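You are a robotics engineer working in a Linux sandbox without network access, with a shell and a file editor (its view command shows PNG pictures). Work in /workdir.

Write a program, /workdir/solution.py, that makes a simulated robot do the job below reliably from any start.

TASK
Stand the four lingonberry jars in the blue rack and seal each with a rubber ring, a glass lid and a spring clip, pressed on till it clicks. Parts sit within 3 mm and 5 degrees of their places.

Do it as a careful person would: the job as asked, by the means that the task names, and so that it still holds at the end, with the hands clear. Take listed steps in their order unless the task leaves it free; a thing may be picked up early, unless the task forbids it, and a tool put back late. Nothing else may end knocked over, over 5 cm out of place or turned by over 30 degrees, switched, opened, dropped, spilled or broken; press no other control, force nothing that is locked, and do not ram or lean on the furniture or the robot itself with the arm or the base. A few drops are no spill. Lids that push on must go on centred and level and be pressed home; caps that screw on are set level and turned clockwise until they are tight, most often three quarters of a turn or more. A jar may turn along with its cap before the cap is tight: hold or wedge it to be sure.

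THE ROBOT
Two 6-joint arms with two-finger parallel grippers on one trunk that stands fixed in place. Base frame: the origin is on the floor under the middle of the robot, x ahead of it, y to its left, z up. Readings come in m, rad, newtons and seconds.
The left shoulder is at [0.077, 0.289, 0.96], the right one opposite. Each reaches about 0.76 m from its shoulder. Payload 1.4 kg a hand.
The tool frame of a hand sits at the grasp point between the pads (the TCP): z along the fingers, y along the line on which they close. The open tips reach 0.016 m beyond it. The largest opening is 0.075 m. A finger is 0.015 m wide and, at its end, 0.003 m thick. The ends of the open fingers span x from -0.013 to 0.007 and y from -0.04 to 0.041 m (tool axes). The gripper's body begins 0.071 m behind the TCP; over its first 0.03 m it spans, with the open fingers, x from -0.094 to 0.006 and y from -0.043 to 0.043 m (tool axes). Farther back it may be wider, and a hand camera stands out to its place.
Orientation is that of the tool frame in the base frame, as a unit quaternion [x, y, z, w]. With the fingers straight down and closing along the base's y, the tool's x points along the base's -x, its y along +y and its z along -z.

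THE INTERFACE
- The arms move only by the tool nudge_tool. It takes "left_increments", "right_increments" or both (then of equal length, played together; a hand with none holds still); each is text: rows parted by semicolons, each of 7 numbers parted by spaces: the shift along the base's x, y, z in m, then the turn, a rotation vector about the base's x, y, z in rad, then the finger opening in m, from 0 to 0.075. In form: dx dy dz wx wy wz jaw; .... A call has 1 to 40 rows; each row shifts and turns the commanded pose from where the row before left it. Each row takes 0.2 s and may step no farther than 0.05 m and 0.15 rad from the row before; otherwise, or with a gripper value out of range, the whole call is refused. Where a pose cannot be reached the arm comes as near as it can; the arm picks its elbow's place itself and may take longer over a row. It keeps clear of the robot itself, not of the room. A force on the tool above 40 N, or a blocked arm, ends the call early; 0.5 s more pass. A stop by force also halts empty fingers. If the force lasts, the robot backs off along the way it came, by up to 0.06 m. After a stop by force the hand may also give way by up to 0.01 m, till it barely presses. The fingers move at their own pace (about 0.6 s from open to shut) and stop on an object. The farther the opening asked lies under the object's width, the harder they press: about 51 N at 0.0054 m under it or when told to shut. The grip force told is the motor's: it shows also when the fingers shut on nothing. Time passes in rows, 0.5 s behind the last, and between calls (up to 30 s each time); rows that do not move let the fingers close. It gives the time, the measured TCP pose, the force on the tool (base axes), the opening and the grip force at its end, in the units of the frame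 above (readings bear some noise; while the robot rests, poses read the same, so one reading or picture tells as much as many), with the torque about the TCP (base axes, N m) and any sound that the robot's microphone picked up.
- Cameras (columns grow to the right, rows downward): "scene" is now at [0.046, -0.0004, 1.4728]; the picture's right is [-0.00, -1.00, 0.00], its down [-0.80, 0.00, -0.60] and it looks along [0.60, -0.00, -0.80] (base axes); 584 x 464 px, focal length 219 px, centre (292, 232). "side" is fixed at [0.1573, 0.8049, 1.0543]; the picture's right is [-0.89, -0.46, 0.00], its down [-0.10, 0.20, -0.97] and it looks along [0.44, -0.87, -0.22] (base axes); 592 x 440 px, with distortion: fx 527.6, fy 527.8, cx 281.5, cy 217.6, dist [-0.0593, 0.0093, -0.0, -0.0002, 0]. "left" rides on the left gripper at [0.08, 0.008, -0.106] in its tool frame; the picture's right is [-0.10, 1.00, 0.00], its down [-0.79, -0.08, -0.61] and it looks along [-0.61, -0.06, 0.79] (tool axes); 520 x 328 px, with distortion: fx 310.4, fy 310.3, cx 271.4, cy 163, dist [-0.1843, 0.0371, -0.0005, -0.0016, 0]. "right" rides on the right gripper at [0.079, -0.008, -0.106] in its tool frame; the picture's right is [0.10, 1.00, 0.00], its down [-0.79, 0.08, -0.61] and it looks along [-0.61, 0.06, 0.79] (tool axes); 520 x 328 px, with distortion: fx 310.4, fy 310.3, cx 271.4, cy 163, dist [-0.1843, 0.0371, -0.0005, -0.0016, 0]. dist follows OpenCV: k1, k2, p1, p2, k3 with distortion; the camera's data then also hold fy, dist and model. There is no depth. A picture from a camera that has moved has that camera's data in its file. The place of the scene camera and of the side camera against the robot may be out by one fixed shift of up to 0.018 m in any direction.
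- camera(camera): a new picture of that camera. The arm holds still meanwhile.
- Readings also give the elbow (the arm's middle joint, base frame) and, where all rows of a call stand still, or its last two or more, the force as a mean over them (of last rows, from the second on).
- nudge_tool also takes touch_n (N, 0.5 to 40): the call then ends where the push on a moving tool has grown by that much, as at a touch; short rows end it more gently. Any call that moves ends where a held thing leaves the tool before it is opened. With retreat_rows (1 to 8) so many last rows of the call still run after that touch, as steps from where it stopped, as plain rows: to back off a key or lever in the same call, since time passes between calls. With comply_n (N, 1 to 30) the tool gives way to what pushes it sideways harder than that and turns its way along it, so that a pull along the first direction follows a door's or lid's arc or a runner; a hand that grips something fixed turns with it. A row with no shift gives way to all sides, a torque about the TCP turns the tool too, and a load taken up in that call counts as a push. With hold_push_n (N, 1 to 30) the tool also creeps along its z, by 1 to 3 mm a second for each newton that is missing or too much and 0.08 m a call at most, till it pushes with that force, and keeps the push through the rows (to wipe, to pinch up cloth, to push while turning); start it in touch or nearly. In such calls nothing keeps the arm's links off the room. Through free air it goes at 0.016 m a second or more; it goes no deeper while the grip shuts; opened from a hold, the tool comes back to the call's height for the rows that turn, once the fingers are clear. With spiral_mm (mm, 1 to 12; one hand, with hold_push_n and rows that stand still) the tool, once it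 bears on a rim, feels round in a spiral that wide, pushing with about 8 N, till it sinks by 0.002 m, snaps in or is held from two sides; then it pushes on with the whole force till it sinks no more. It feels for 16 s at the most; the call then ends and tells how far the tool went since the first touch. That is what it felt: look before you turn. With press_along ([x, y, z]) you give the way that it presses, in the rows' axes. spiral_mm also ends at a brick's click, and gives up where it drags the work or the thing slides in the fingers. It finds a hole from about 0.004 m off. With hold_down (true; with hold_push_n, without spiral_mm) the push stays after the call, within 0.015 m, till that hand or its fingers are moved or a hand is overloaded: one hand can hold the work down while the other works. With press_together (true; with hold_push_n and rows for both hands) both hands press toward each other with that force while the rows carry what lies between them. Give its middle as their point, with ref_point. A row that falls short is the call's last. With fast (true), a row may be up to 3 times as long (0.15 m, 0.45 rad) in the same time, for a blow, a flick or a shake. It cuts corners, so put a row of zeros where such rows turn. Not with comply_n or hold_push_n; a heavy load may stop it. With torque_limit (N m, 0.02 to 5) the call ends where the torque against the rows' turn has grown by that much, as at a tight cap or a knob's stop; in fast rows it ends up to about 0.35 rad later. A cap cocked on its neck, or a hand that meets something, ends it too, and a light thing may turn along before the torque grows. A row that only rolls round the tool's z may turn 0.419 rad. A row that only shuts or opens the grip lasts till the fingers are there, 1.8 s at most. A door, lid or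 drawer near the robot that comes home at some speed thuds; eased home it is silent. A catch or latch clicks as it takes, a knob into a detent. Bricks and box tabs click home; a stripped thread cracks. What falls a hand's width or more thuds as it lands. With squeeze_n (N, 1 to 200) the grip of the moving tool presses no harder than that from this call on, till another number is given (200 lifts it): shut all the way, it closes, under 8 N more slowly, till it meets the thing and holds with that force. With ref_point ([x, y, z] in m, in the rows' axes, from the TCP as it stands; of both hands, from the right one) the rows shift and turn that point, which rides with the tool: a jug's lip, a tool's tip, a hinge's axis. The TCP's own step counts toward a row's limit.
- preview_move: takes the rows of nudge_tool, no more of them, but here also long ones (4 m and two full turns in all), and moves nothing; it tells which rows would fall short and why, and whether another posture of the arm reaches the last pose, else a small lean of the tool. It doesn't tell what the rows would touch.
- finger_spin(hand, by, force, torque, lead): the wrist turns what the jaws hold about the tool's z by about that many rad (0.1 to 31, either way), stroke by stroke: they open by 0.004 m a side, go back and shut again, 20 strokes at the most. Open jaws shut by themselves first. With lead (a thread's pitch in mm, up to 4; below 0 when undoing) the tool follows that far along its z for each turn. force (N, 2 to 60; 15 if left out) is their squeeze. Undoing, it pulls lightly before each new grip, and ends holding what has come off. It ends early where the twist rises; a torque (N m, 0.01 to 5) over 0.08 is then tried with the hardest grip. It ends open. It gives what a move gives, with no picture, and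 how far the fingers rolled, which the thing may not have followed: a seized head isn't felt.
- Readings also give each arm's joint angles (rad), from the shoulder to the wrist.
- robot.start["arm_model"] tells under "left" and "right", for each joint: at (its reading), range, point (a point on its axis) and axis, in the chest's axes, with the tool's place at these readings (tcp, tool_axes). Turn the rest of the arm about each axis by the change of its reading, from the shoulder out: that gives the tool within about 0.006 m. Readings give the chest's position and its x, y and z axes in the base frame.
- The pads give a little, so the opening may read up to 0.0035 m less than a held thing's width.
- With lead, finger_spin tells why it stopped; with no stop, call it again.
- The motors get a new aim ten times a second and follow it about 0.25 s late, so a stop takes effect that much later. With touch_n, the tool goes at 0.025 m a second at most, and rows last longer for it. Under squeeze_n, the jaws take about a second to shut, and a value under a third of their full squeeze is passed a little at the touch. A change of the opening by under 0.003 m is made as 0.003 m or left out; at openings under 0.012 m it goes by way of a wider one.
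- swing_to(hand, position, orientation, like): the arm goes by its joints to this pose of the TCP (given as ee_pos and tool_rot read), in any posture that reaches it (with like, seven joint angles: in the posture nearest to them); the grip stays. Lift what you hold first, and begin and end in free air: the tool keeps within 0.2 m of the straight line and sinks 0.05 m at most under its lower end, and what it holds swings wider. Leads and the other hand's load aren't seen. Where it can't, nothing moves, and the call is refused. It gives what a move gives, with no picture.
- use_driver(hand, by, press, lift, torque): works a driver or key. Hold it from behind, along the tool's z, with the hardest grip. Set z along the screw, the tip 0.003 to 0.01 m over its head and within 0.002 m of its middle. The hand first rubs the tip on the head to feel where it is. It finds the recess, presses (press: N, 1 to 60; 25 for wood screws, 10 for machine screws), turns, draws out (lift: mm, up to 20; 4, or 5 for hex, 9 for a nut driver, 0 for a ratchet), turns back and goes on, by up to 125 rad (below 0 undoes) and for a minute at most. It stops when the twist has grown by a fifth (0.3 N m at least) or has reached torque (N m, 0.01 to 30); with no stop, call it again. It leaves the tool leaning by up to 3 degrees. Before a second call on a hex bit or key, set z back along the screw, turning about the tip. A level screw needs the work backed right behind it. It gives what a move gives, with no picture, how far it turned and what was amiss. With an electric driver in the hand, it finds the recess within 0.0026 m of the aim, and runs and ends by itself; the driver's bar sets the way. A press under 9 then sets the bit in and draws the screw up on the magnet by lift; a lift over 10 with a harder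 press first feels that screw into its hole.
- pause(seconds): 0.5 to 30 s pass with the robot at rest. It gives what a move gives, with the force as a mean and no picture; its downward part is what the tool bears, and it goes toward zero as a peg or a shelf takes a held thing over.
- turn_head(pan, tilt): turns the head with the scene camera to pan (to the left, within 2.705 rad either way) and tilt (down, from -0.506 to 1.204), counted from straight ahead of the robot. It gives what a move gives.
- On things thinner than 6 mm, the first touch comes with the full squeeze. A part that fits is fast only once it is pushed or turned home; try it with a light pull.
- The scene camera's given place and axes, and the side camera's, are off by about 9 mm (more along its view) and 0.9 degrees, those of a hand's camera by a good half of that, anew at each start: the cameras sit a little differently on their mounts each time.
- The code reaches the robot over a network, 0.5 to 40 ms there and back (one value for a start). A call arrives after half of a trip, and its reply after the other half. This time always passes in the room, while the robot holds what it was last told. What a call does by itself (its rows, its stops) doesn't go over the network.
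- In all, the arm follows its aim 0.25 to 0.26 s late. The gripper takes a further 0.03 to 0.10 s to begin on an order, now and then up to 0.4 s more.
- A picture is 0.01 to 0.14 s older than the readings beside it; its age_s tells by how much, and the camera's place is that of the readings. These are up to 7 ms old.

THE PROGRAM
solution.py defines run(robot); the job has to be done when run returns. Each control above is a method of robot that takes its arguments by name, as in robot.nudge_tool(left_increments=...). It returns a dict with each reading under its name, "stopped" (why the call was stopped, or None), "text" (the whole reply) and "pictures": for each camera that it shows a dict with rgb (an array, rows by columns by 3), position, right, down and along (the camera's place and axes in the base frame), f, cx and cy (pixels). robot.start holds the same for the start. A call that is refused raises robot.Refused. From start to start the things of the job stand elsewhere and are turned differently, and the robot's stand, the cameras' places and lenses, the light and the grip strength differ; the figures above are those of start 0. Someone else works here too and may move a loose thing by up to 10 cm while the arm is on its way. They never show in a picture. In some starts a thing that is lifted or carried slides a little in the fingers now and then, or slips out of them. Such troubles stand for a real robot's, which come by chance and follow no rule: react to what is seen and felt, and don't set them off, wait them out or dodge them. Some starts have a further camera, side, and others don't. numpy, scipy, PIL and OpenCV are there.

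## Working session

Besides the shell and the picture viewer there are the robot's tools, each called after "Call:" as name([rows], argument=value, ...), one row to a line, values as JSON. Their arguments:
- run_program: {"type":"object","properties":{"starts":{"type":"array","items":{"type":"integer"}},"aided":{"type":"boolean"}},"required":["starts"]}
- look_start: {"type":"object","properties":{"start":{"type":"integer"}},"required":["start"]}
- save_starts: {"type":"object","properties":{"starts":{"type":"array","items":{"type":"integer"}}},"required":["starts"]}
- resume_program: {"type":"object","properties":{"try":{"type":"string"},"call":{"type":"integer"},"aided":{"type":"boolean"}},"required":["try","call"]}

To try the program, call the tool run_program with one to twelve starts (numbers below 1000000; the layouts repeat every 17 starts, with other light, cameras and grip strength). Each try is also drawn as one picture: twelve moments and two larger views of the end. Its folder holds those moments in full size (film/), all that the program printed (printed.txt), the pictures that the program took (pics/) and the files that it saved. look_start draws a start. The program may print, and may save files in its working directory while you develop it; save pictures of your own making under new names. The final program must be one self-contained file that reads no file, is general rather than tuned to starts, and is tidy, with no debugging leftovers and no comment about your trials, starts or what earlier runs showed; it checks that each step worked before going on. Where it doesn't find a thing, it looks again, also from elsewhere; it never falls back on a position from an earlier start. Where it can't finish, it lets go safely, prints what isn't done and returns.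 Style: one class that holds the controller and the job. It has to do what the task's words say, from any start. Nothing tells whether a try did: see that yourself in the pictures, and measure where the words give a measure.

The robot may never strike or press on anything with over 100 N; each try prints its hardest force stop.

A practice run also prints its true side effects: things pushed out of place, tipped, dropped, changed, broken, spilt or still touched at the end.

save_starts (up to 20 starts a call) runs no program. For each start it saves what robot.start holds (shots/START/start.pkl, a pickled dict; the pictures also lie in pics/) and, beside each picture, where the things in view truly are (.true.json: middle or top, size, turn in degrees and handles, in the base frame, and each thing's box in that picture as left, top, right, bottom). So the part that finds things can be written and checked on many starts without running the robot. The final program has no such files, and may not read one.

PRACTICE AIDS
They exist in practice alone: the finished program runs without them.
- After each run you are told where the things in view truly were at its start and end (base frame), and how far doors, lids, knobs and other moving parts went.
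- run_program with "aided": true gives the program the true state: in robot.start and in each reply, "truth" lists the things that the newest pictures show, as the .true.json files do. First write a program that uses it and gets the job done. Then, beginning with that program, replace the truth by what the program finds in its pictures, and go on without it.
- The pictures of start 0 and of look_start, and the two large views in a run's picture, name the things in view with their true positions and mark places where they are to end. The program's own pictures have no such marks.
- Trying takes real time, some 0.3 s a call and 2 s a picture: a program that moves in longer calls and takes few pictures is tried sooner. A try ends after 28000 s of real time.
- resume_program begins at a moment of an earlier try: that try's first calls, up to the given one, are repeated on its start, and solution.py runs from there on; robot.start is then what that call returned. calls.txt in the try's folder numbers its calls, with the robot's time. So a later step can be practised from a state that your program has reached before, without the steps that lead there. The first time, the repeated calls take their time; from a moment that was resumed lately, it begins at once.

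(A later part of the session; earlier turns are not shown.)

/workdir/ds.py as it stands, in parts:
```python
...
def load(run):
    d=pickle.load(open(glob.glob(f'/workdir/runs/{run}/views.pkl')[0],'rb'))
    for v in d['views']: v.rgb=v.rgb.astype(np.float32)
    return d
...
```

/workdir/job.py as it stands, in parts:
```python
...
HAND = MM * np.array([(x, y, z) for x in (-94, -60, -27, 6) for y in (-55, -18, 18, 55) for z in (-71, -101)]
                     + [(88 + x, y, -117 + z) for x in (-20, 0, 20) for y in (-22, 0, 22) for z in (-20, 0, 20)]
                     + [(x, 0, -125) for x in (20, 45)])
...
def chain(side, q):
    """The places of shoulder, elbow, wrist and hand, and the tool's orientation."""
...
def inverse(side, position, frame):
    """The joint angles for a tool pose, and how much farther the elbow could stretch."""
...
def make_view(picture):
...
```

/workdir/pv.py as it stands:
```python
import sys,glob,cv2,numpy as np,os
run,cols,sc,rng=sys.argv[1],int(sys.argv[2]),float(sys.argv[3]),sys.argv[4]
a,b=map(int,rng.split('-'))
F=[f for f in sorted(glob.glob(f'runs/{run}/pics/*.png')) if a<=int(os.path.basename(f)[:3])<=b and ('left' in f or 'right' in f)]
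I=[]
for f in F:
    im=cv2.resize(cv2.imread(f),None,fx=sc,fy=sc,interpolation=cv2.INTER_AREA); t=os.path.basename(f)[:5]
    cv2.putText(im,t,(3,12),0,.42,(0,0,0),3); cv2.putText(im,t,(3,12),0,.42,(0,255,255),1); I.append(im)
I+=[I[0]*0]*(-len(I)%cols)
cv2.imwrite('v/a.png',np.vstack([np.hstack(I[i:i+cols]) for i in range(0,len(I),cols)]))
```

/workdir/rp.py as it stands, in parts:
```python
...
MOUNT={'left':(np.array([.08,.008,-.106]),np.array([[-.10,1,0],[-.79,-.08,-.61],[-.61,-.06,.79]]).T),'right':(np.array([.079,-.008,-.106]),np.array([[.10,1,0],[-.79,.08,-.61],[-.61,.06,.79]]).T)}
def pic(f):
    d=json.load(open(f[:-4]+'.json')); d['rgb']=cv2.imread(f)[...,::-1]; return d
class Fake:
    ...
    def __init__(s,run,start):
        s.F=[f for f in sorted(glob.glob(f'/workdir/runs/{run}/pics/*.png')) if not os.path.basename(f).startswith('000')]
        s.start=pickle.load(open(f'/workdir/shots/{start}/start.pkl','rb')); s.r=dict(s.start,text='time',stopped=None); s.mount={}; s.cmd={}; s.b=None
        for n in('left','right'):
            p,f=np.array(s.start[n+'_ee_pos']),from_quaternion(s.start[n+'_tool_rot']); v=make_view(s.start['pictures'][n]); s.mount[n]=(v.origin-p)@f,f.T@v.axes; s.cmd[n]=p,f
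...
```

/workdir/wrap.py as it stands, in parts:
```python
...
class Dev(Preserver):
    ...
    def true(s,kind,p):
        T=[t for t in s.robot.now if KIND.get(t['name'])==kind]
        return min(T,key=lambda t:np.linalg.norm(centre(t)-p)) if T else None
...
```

View /workdir/runs/072_start203/film.png

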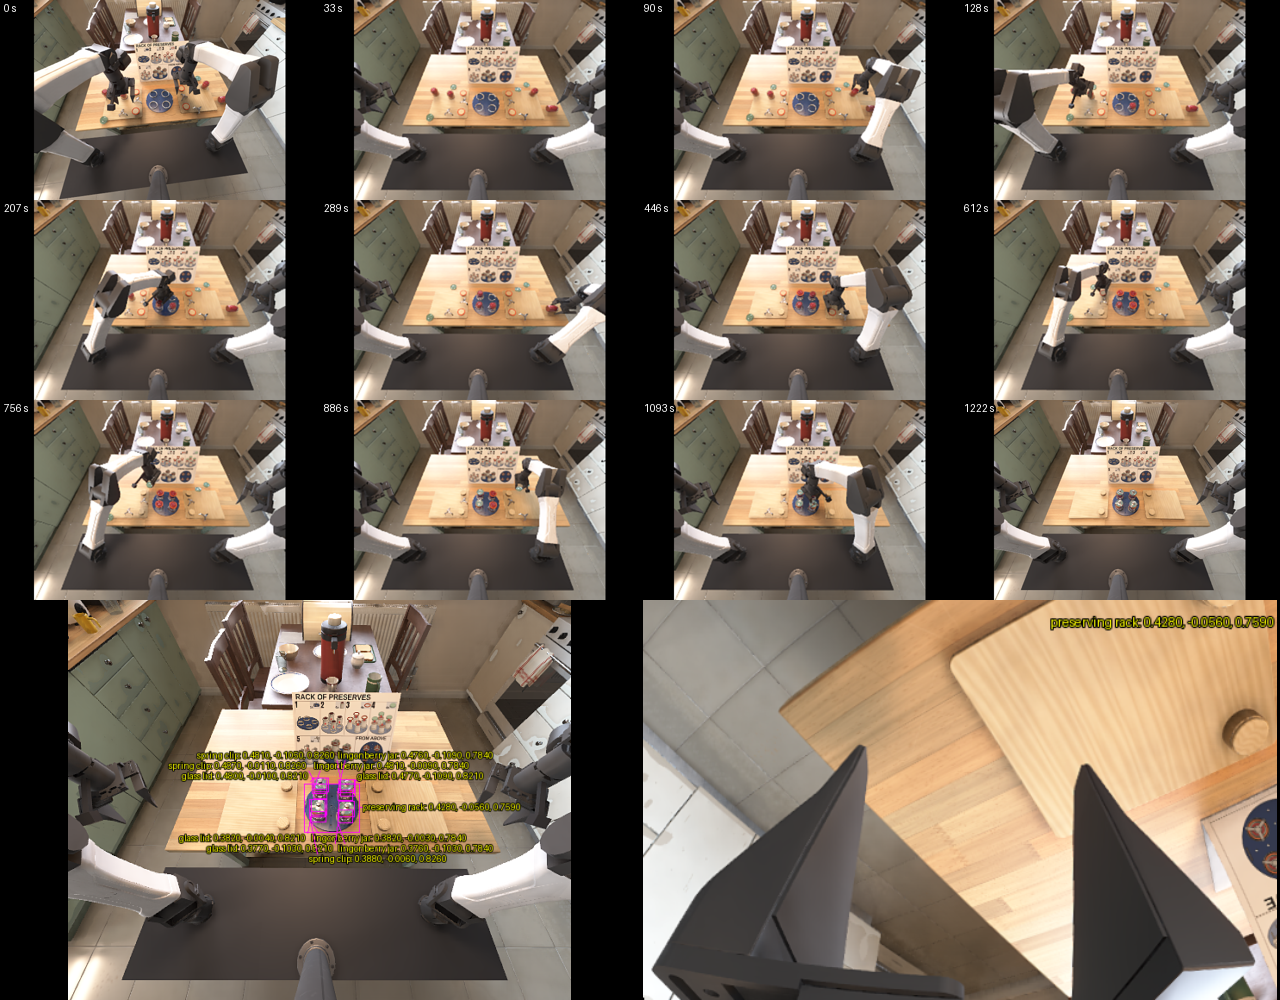

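```bash
cd /workdir && head -5 runs/072_start203/calls.txt | cut -c1-250; grep -c . runs/072_start203/calls.txt; grep -n -i "stop\|snap\|thud" runs/072_start203/calls.txt | cut -c1-200 | head -20; ls runs/072_start203/pics | tail -4; cat rp.py
cat > ends.py <<'E'
"""montage of the last hand picture of each try: ends.py RUNPREFIX"""
import sys,glob,cv2,numpy as np,os
I=[]
for d in sum((sorted(glob.glob(f'runs/{p}_start*')) for p in sys.argv[1:]),[]):
    F=[f for f in sorted(glob.glob(d+'/pics/*.png'),key=lambda f:int(os.path.basename(f).split('_')[0])) if 'left' in f or 'right' in f]
    im=cv2.resize(cv2.imread(F[-1]),None,fx=.85,fy=.85,interpolation=cv2.INTER_AREA); t=d[5:]
    cv2.putText(im,t,(3,14),0,.5,(0,0,0),3); cv2.putText(im,t,(3,14),0,.5,(0,255,255),1); I.append(im)
I+=[I[0]*0]*(-len(I)%3)
cv2.imwrite('v/a.png',np.vstack([np.hstack(I[i:i+3]) for i in range(0,len(I),3)]))
E
python3 ends.py 072
```

```text
1 0.8 s swing_to
2 3.7 s nudge_tool
3 4.4 s swing_to
4 7.1 s nudge_tool
5 8.2 s turn_head
780
824_left.json
824_left.png
839_left.json
839_left.png
"""offline replay of an unaided try from its pictures: rp.py RUN"""
import sys,glob,json,os; os.environ['OMP_NUM_THREADS']=os.environ['OPENBLAS_NUM_THREADS']='1'
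sys.path.insert(0,'/workdir')
from wrap import *
from scipy.spatial.transform import Rotation as Ro
MOUNT={'left':(np.array([.08,.008,-.106]),np.array([[-.10,1,0],[-.79,-.08,-.61],[-.61,-.06,.79]]).T),'right':(np.array([.079,-.008,-.106]),np.array([[.10,1,0],[-.79,.08,-.61],[-.61,.06,.79]]).T)}
def pic(f):
    d=json.load(open(f[:-4]+'.json')); d['rgb']=cv2.imread(f)[...,::-1]; return d
class Fake:
    class Refused(Exception): pass
    def __init__(s,run,start):
        s.F=[f for f in sorted(glob.glob(f'/workdir/runs/{run}/pics/*.png')) if not os.path.basename(f).startswith('000')]
        s.start=pickle.load(open(f'/workdir/shots/{start}/start.pkl','rb')); s.r=dict(s.start,text='time',stopped=None); s.mount={}; s.cmd={}; s.b=None
        for n in('left','right'):
            p,f=np.array(s.start[n+'_ee_pos']),from_quaternion(s.start[n+'_tool_rot']); v=make_view(s.start['pictures'][n]); s.mount[n]=(v.origin-p)@f,f.T@v.axes; s.cmd[n]=p,f
    def put(s,n,p,f): s.r[n+'_ee_pos']=list(p); s.r[n+'_tool_rot']=list(Ro.from_matrix(f).as_quat())
    def turn_head(s,**k): return s.r
    def nudge_tool(s,**k):
        n='left' if 'left_increments' in k else 'right'; p,f=s.cmd[n]
        for row in k[n+'_increments'].split(';'):
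            x=np.array(row.split(),float); p,f=p+x[:3],turn(x[3:6])@f
        s.cmd[n]=p,f; arm=s.b.arms[n=='right']; s.put(n,*forward(arm.side,inverse(arm.side,p,f)[0]-arm.bias))
        s.r[n+'_gripper_width']=x[6] if x[6]>0 else np.mean(PARTS[s.b.stage].widths); s.r[n+'_grasp_force']=3; s.r['text']='heard: snap' if s.b.stage=='clip' and arm.load else 'time'
        return s.r
    def camera(s,camera):
        if not s.F: raise KeyboardInterrupt
        f=s.F.pop(0); s.name=os.path.basename(f)[:3]; s.r['time_s']=int(s.name)
        if camera not in f: s.b.say('DIVERGED',f); raise KeyboardInterrupt
        d=pic(f)
        if camera!='scene':
            v=make_view(d); u,_,w=np.linalg.svd(v.axes@s.mount[camera][1].T); fr=u@w; p=v.origin-fr@s.mount[camera][0]
            off=np.linalg.norm(p-s.r[camera+'_ee_pos'])
            if off>.025: s.b.say('  off path',s.name,round(off,3))
            s.put(camera,p,fr)
        return dict(s.r,pictures={camera:d})
if __name__=='__main__':
    run=sys.argv[1]; R=Fake(run,int(run.split('start')[1])); os.chdir(f'/workdir/runs/{run}')
    class D(Dev):
        def __init__(s,r,ck): super().__init__(r,ck); R.b=s
    develop(R,cls=D)
```

View /workdir/v/a.png

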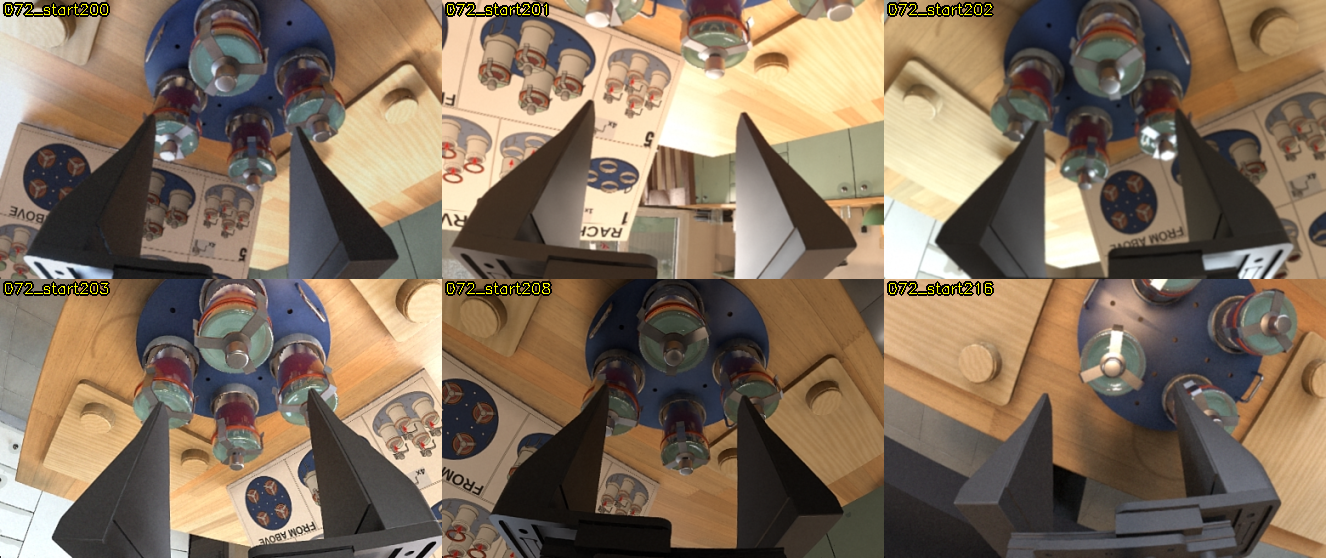

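```bash
cd /workdir; cat start0/pics/000_scene.json | head -c 1500; ls shots/0 shots/0/pics; python3 - <<'E'
import json,glob
d=json.load(open(glob.glob('shots/0/pics/*scene*.true.json')[0]))
print(type(d), (d if isinstance(d,list) else list(d.items()))[-2:])
E
```

```text
{"position": [0.046, -0.0004, 1.4728], "right": [-0.0049, -1.0, 0.0], "down": [-0.8034, 0.0039, -0.5955], "along": [0.5955, -0.0029, -0.8034], "f": 219.1, "cx": 292.0, "cy": 232.0, "age_s": 0.088}shots/0:
pics
start.pkl

shots/0/pics:
000_left.json
000_left.png
000_left.true.json
000_right.json
000_right.png
000_right.true.json
000_scene.json
000_scene.png
000_scene.true.json
000_side.json
000_side.png
000_side.true.json
<class 'dict'> [('time_s', 0.0), ('things', [{'name': 'preserving rack', 'centre': [0.513, -0.068, 0.759], 'size': [0.22, 0.22, 0.039], 'yaw': -87.0, 'tilt': 0, 'foot_top_z': [0.74, 0.779], 'box': [275, 220, 332, 267]}, {'name': 'lingonberry jar', 'centre': [0.678, 0.33, 0.768], 'size': [0.058, 0.058, 0.073], 'yaw': 80.0, 'tilt': 87, 'foot_top_z': [0.726, 0.81], 'box': [200, 205, 215, 217]}, {'name': 'rubber ring', 'centre': [0.56, 0.13, 0.767], 'size': [0.058, 0.058, 0.003], 'yaw': -90.0, 'tilt': 0, 'foot_top_z': [0.766, 0.769]}, {'name': 'glass lid', 'centre': [0.64, 0.208, 0.746], 'size': [0.056, 0.056, 0.013], 'yaw': -118.0, 'tilt': 0, 'foot_top_z': [0.74, 0.753]}, {'name': 'lingonberry jar', 'centre': [0.636, -0.449, 0.776], 'size': [0.058, 0.058, 0.073], 'yaw': 135.0, 'tilt': 0, 'foot_top_z': [0.74, 0.813], 'box': [385, 203, 403, 222]}, {'name': 'rubber ring', 'centre': [0.551, -0.249, 0.767], 'size': [0.058, 0.058, 0.003], 'yaw': -87.0, 'tilt': 0, 'foot_top_z': [0.766, 0.769], 'box': [342, 224, 357, 236]}, {'name': 'glass lid', 'centre': [0.578, -0.322, 0.756], 'size': [0.056,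 0.056, 0.013], 'yaw': 74.0, 'tilt': 0, 'foot_top_z': [0.75, 0.763], 'box': [358, 220, 373, 233]}, {'name': 'lingonberry jar', 'centre': [0.392, 0.347, 0.786], 'size': [0.058, 0.058, 0.073], 'yaw': -90.0, 'tilt': 0, 'foot_top_z': [0.75, 0.823], 'box': [172, 253, 196, 276]}, {'name': 'rubber ring', 'centre': [0.39, 0.13, 0.767], 'size': [0.058, 0.058, 0.003], 'yaw': -90.0, 'tilt': 0, 'foot_top_z': [0.766, 0.769], 'box': [240, 260, 257, 275]}, {'name': 'glass lid', 'centre': [0.475, 0.33, 0.756], 'size': [0.056, 0.056, 0.013], 'yaw': -90.0, 'tilt': 0, 'foot_top_z': [0.75, 0.763], 'box': [190, 242, 206, 256]}, {'name': 'lingonberry jar', 'centre': [0.393, -0.459, 0.786], 'size': [0.058, 0.058, 0.073], 'yaw': -87.0, 'tilt': 0, 'foot_top_z': [0.75, 0.823], 'box': [406, 252, 431, 274]}, {'name': 'rubber ring', 'centre': [0.381, -0.259, 0.767], 'size': [0.058, 0.058, 0.003], 'yaw': -87.0, 'tilt': 0, 'foot_top_z': [0.766, 0.769], 'box': [352, 262, 369, 277]}, {'name': 'glass lid', 'centre': [0.478, -0.454, 0.756], 'size': [0.056, 0.056, 0.013], 'yaw': -87.0, 'tilt': 0, 'foot_top_z': [0.75, 0.763], 'box': [397, 240, 414, 254]}, {'name': 'spring clip', 'centre': [0.468, 0.217, 0.772], 'size': [0.064, 0.056, 0.045], 'yaw': 122.0, 'tilt': 0, 'foot_top_z': [0.75, 0.795]}, {'name': 'spring clip', 'centre': [0.472, -0.251, 0.772], 'size': [0.064, 0.056, 0.045], 'yaw': -62.0, 'tilt': 0, 'foot_top_z': [0.75, 0.795], 'box': [347, 241, 363, 258]}, {'name': 'spring clip', 'centre': [0.359, 0.205, 0.77], 'size': [0.064, 0.056, 0.045], 'yaw': -115.0, 'tilt': 12, 'foot_top_z': [0.739, 0.801]}])]
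```

```bash
cd /workdir && python3 - <<'E'
import cv2,glob,numpy as np
a=cv2.imread('start0/pics/000_scene.png'); print(a.shape)
b=cv2.imread('start0/pics/000_side.png'); print(b.shape)
cv2.imwrite('v/a.png',np.hstack([cv2.resize(a[100:330,170:420],None,fx=3,fy=3,interpolation=cv2.INTER_CUBIC)[:660],cv2.resize(b,None,fx=1.5,fy=1.5)[:660,:700]]))
E
```

```text
(464, 584, 3)
(440, 592, 3)
```

View /workdir/v/a.png

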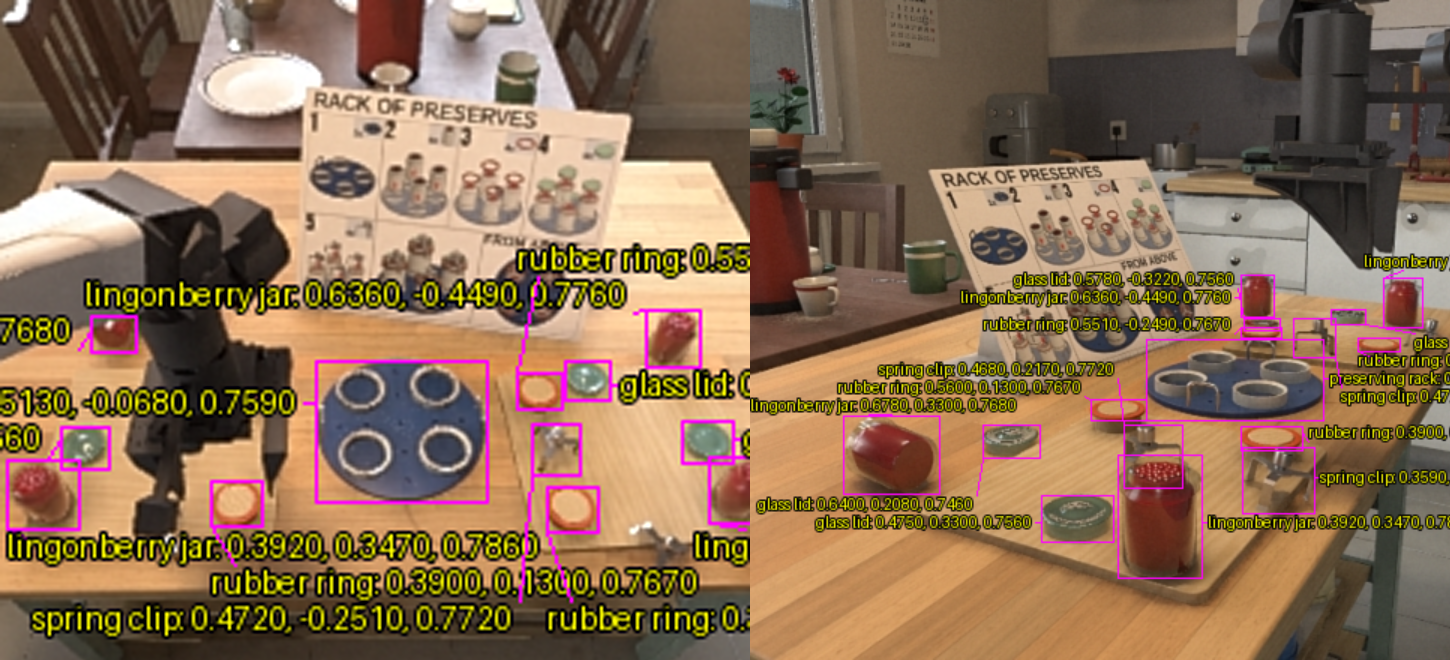

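```bash
cd /workdir && python3 - <<'E'
import cv2,glob,numpy as np,os
def last(d): return sorted([f for f in glob.glob(f'runs/{d}/pics/*.png') if 'left' in f or 'right' in f],key=lambda f:int(os.path.basename(f).split('_')[0]))[-1]
a=cv2.imread(last('072_start200'))[150:328,0:300]; b=cv2.imread(last('072_start202'))[150:328,220:520]; c=cv2.imread(last('072_start201'))[0:178,0:300]
f=lambda x:cv2.rotate(cv2.resize(x,None,fx=2.2,fy=2.2,interpolation=cv2.INTER_CUBIC),cv2.ROTATE_180)
cv2.imwrite('v/a.png',np.vstack([np.hstack([f(a),f(b)]),np.hstack([f(c),f(c)*0])]))
E
```

```text
(no output)
```

View /workdir/v/a.png

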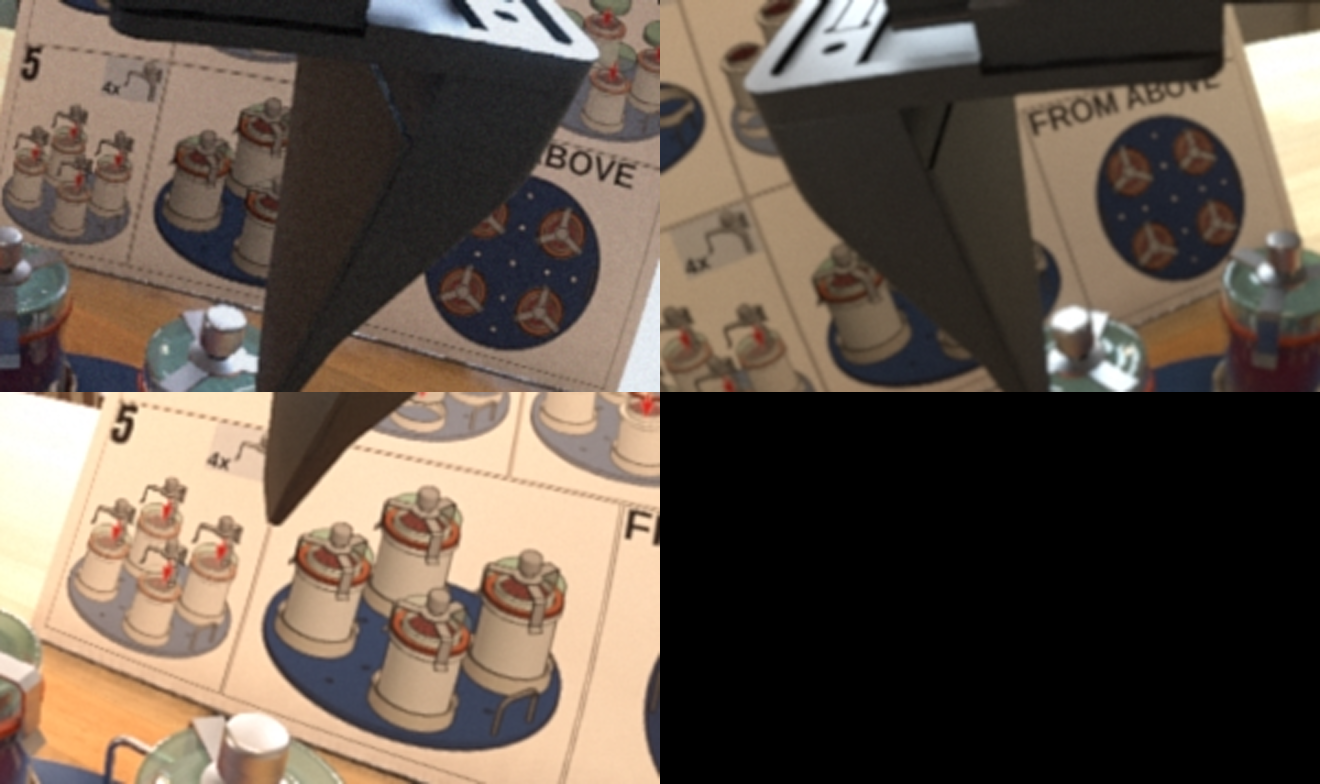

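```bash
cd /workdir && python3 - <<'E'
L=[l.split() for l in open('runs/072_start203/calls.txt')]
# a swing_to right after a nudge is an anchor: after a travel or a stop
s=''.join({'swing_to':'S','nudge_tool':'n','camera':'C','turn_head':'h'}[l[-1]] for l in L)
for i in range(0,len(s),100): print(i+1,L[i][1],s[i:i+100])
E
ls runs/072_start203/pics/*.png | wc -l;  ls runs/072_start203/pics/*.png | xargs -n1 basename | sed 's/.png//;s/_left/L/;s/_right/R/' | tr '\n' ' '
```

```text
1 0.8 SnSnhCSnSnCnSnCnSnCnSnCnSnSnCnSnCnSnCnSnCnSnSnCnSnSnCnSnCnCnnnnCnSnCnSnnCnnnnnSnCnSnSnCnSnCnnnnCnSnn
101 149.0 nSnCnSnCnnnnnSnnnSnCnCnnnnCnSnCnSnnnCnnnnnnSnCnSnCnSnCnnnnCnSnCnSnnCnnnnnnnSnCnSnSnCnSnCnnnnnCnCnSnn
201 308.8 nnnnnnnnnnSnCnCnnnnCnSnCnSnCnnnnnnnSnCnSnCnnnnnnnnnnSnCnnnCnnnnnCnSnCnSnCnnnnnnSnCnSnCnnnnnnnnnnnSnC
301 467.6 nCnnnnCnSnCnSnCnnnnnnSnCnSnCnnnnnnnnnnSnCnCnnnnCnSnCnSnCnnnnnnSnCnSnSnCnnnnnnnnnnSnCnSnCnnnnnnnnnSnS
401 614.2 nSnnnSnCnSnCnnnnnnnnnnSnCnSnCnnnnnnnnnnSnCnSnnnCnnnnCnSnCnSnCnnnnnnSnCnSnCnnnnnnSnCnSnCnCnnnnnCnSnCn
501 758.1 SnCnnnnnnnSnCnSnCnSnCnSnCnSnCnSnnnSnCnSnCnCnnnnCnSnCnSnCnnnnnnnSnCnSnSnCnCnnnnCnSnCnSnnCnnnnnnnSnCnS
601 922.2 nCnSnCnnnnnCnSnCnSnCnnnnnnnSnCnSnCnSnnnCnnnnnnCnSnCnSnnCnnnnnnnnnnnnSnCnSnCnCnnnnnCnSnCnSnCnnnnnnnnn
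701 1090.5 nnnnSnCnSnSnCnCnnnnnCnSnCnSnCnnnnnnnnnnnSnCnSnCnSnCnnnnnCnSnCnSnCnnnnnnnnnnnSnCn
137
000L 000R 000_scene 000_side 007_scene 013L 017L 022L 027L 034R 039R 044R 049R 056L 063R 068R 071R 077R 082R 088R 098R 106L 110L 116L 126L 130L 144L 146L 152L 157L 163L 174L 178L 183L 188L 193L 198L 209L 216R 220R 227R 229R 248R 250R 255R 260R 264R 275R 279R 293R 298R 304R 308R 312R 322R 326R 341R 343R 349R 353R 357R 367R 371R 385R 387R 392R 396R 400R 410R 416L 430L 434L 455L 459L 473L 477L 490L 497L 502L 506L 510L 519L 524L 533L 537L 539L 545L 550L 554L 564L 568L 572L 577L 581L 589L 593L 595L 600L 605L 609L 619L 625R 627R 633R 637R 642R 652R 656R 660R 667R 671R 675R 685R 689R 695R 703R 707R 712R 727R 732R 734R 740R 744R 748R 765R 771L 773L 779L 783L 787L 802L 806L 810L 816L 820L 824L 839L 
```

```bash
cd /workdir && sed -n 366,408p runs/072_start203/calls.txt | awk '{printf "%s:%s:%s ",$1,$2,substr($4,1,1)}'; python3 pv.py 072_start203 3 0.8 430-502
```

```text
366:562.1:n 367:563.1:s 368:566.4:n 369:567.1:s 370:569.5:n 371:569.5:c 372:573.2:n 373:575.9:n 374:576.9:n 375:577.6:n 376:579.8:n 377:581.1:n 378:582.3:n 379:583.2:n 380:584.1:n 381:586.1:n 382:586.8:s 383:589.1:n 384:589.1:c 385:591.2:n 386:592.0:s 387:594.3:n 388:594.3:c 389:598.0:n 390:600.8:n 391:601.7:n 392:602.9:n 393:604.2:n 394:605.4:n 395:606.6:n 396:607.9:n 397:609.5:n 398:610.2:s 399:611.7:n 400:612.5:s 401:614.2:n 402:615.0:s 403:615.9:n 404:616.9:n 405:618.9:n 406:619.6:s 407:621.9:n 408:621.9:c 
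```

View /workdir/v/a.png

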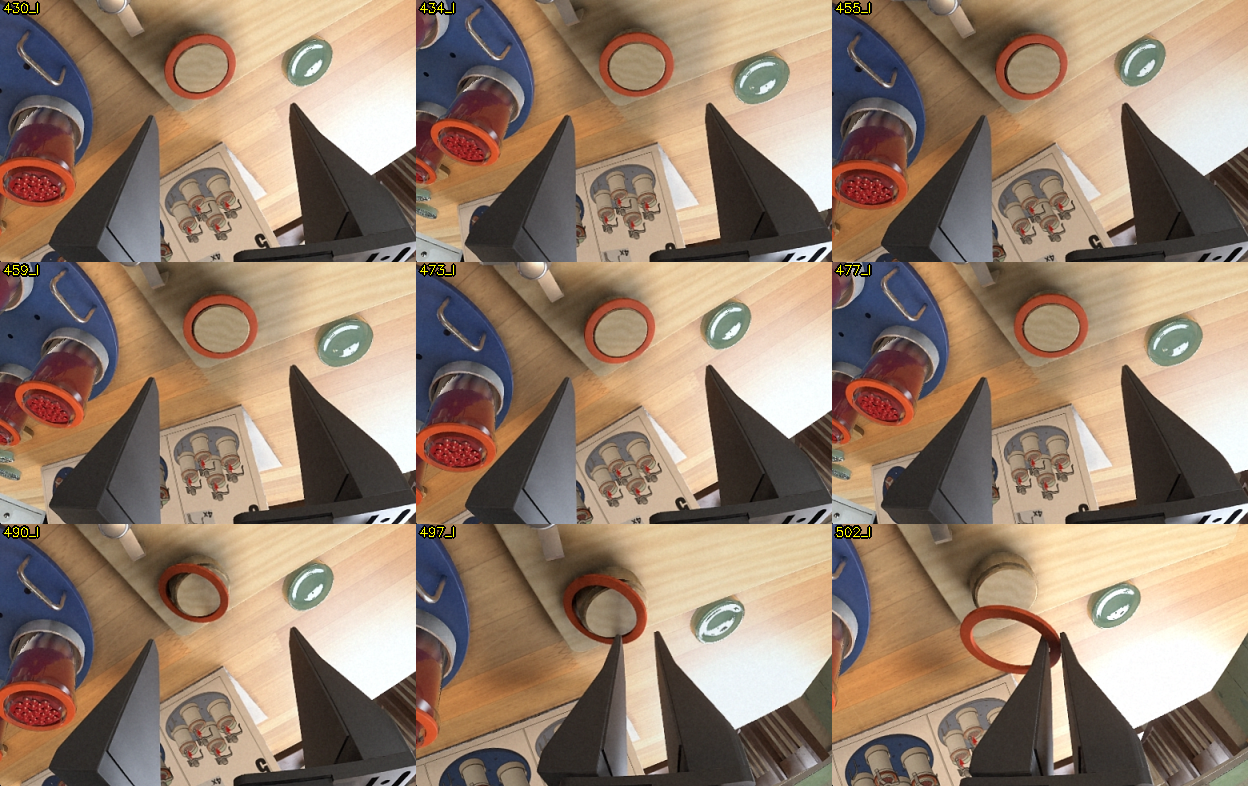

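```bash
cd /workdir && sed -n 512,545p runs/072_start203/calls.txt | awk '{printf "%s:%s:%s ",$1,$2,substr($4,1,1)}'; python3 pv.py 072_start203 3 0.8 564-605
```

```text
512:776.2:n 513:776.2:c 514:780.7:n 515:781.4:s 516:783.7:n 517:783.7:c 518:786.0:n 519:786.7:s 520:789.1:n 521:789.1:c 522:796.7:n 523:797.4:s 524:799.7:n 525:799.7:c 526:801.3:n 527:802.0:s 528:804.5:n 529:804.6:c 530:806.8:n 531:807.5:s 532:808.2:n 533:809.3:n 534:811.7:n 535:812.4:s 536:814.7:n 537:814.8:c 538:822.7:n 539:823.4:s 540:825.8:n 541:825.8:c 542:829.1:n 543:829.1:c 544:832.3:n 545:834.4:n 
```

View /workdir/v/a.png

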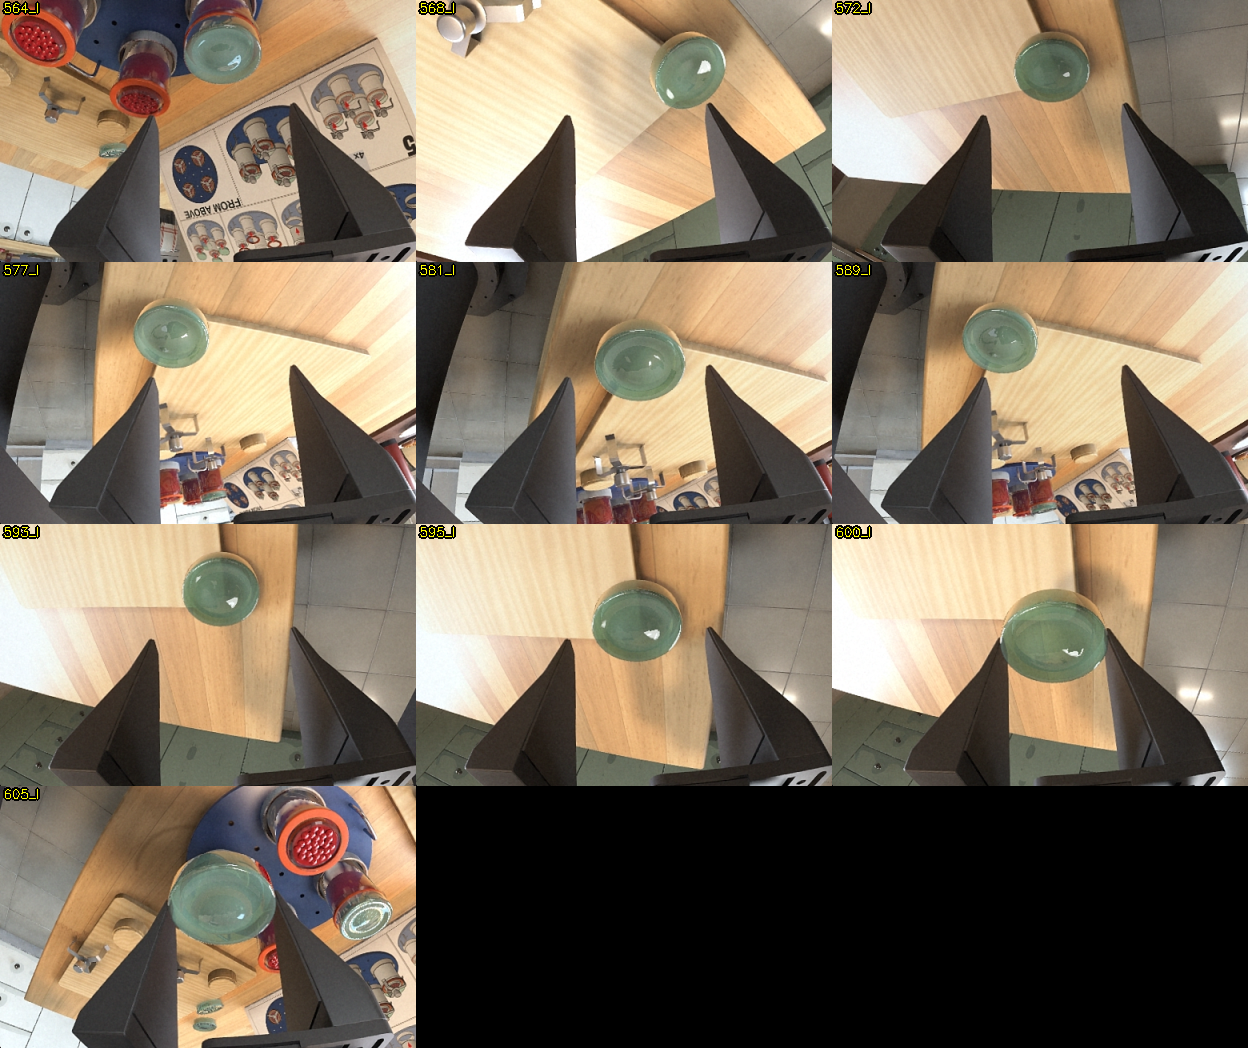

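```bash
cd /workdir && cat > t76.py <<'E'
from rp import *
for n in (572,577,581,589,593,595):
    d=pic(f'runs/072_start203/pics/{n}_left.png'); v=make_view(d)
    u,_,w=np.linalg.svd(v.axes@MOUNT['left'][1].T); fr=u@w; p=v.origin-fr@MOUNT['left'][0]
    q,st=inverse(1,p,fr); pl,f=chain(1,q)
    print(n,'tcp',p.round(3),'z',fr[:,2].round(2),'x',fr[:,0].round(2),'cam',v.origin.round(3),'q',q.round(2),'wrist',pl[2].round(3),'hand',pl[3].round(3))
    H=p+HAND@fr.T; print('    hand min x',H[:,0].min().round(3),'min z',H[:,2].min().round(3))
E
python3 t76.py
```

```text
572 tcp [0.276 0.357 0.826] z [ 0.3   0.04 -0.95] x [-0.26 -0.96 -0.12] cam [0.216 0.279 0.915] q [-0.48 -0.13  2.64  0.35  1.47  0.83] wrist [0.219 0.383 1.061] hand [0.238 0.393 0.99 ]
    hand min x 0.187 min z 0.878
577 tcp [0.308 0.391 0.829] z [ 0.33 -0.27 -0.91] x [-0.39  0.84 -0.39] cam [0.249 0.49  0.895] q [-0.44 -0.    2.48  0.47  1.18 -1.5 ] wrist [0.257 0.393 1.069] hand [0.27  0.399 0.996]
    hand min x 0.202 min z 0.871
581 tcp [0.286 0.366 0.786] z [ 0.29 -0.23 -0.93] x [-0.42  0.84 -0.34] cam [0.229 0.462 0.859] q [-0.33  0.05  2.65  0.23  1.26 -1.38] wrist [0.241 0.362 1.028] hand [0.256 0.367 0.956]
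    hand min x 0.182 min z 0.837
589 tcp [0.311 0.391 0.828] z [ 0.3  -0.23 -0.93] x [-0.41  0.85 -0.34] cam [0.253 0.487 0.9  ] q [-0.4   0.01  2.46  0.46  1.24 -1.45] wrist [0.265 0.386 1.069] hand [0.279 0.392 0.996]
    hand min x 0.206 min z 0.877
593 tcp [0.278 0.367 0.824] z [ 0.27 -0.05 -0.96] x [-0.02 -1.    0.05] cam [0.24  0.292 0.928] q [-0.6  -0.04  2.59  0.39  1.37  0.98] wrist [0.222 0.411 1.055] hand [0.234 0.419 0.982]
    hand min x 0.198 min z 0.873
595 tcp [0.287 0.358 0.79 ] z [ 0.27 -0.03 -0.96] x [-0.04 -1.    0.02] cam [0.248 0.282 0.892] q [-0.53  0.1   2.64  0.18  1.41  1.03] wrist [0.231 0.399 1.021] hand [0.244 0.407 0.949]
    hand min x 0.207 min z 0.841
```

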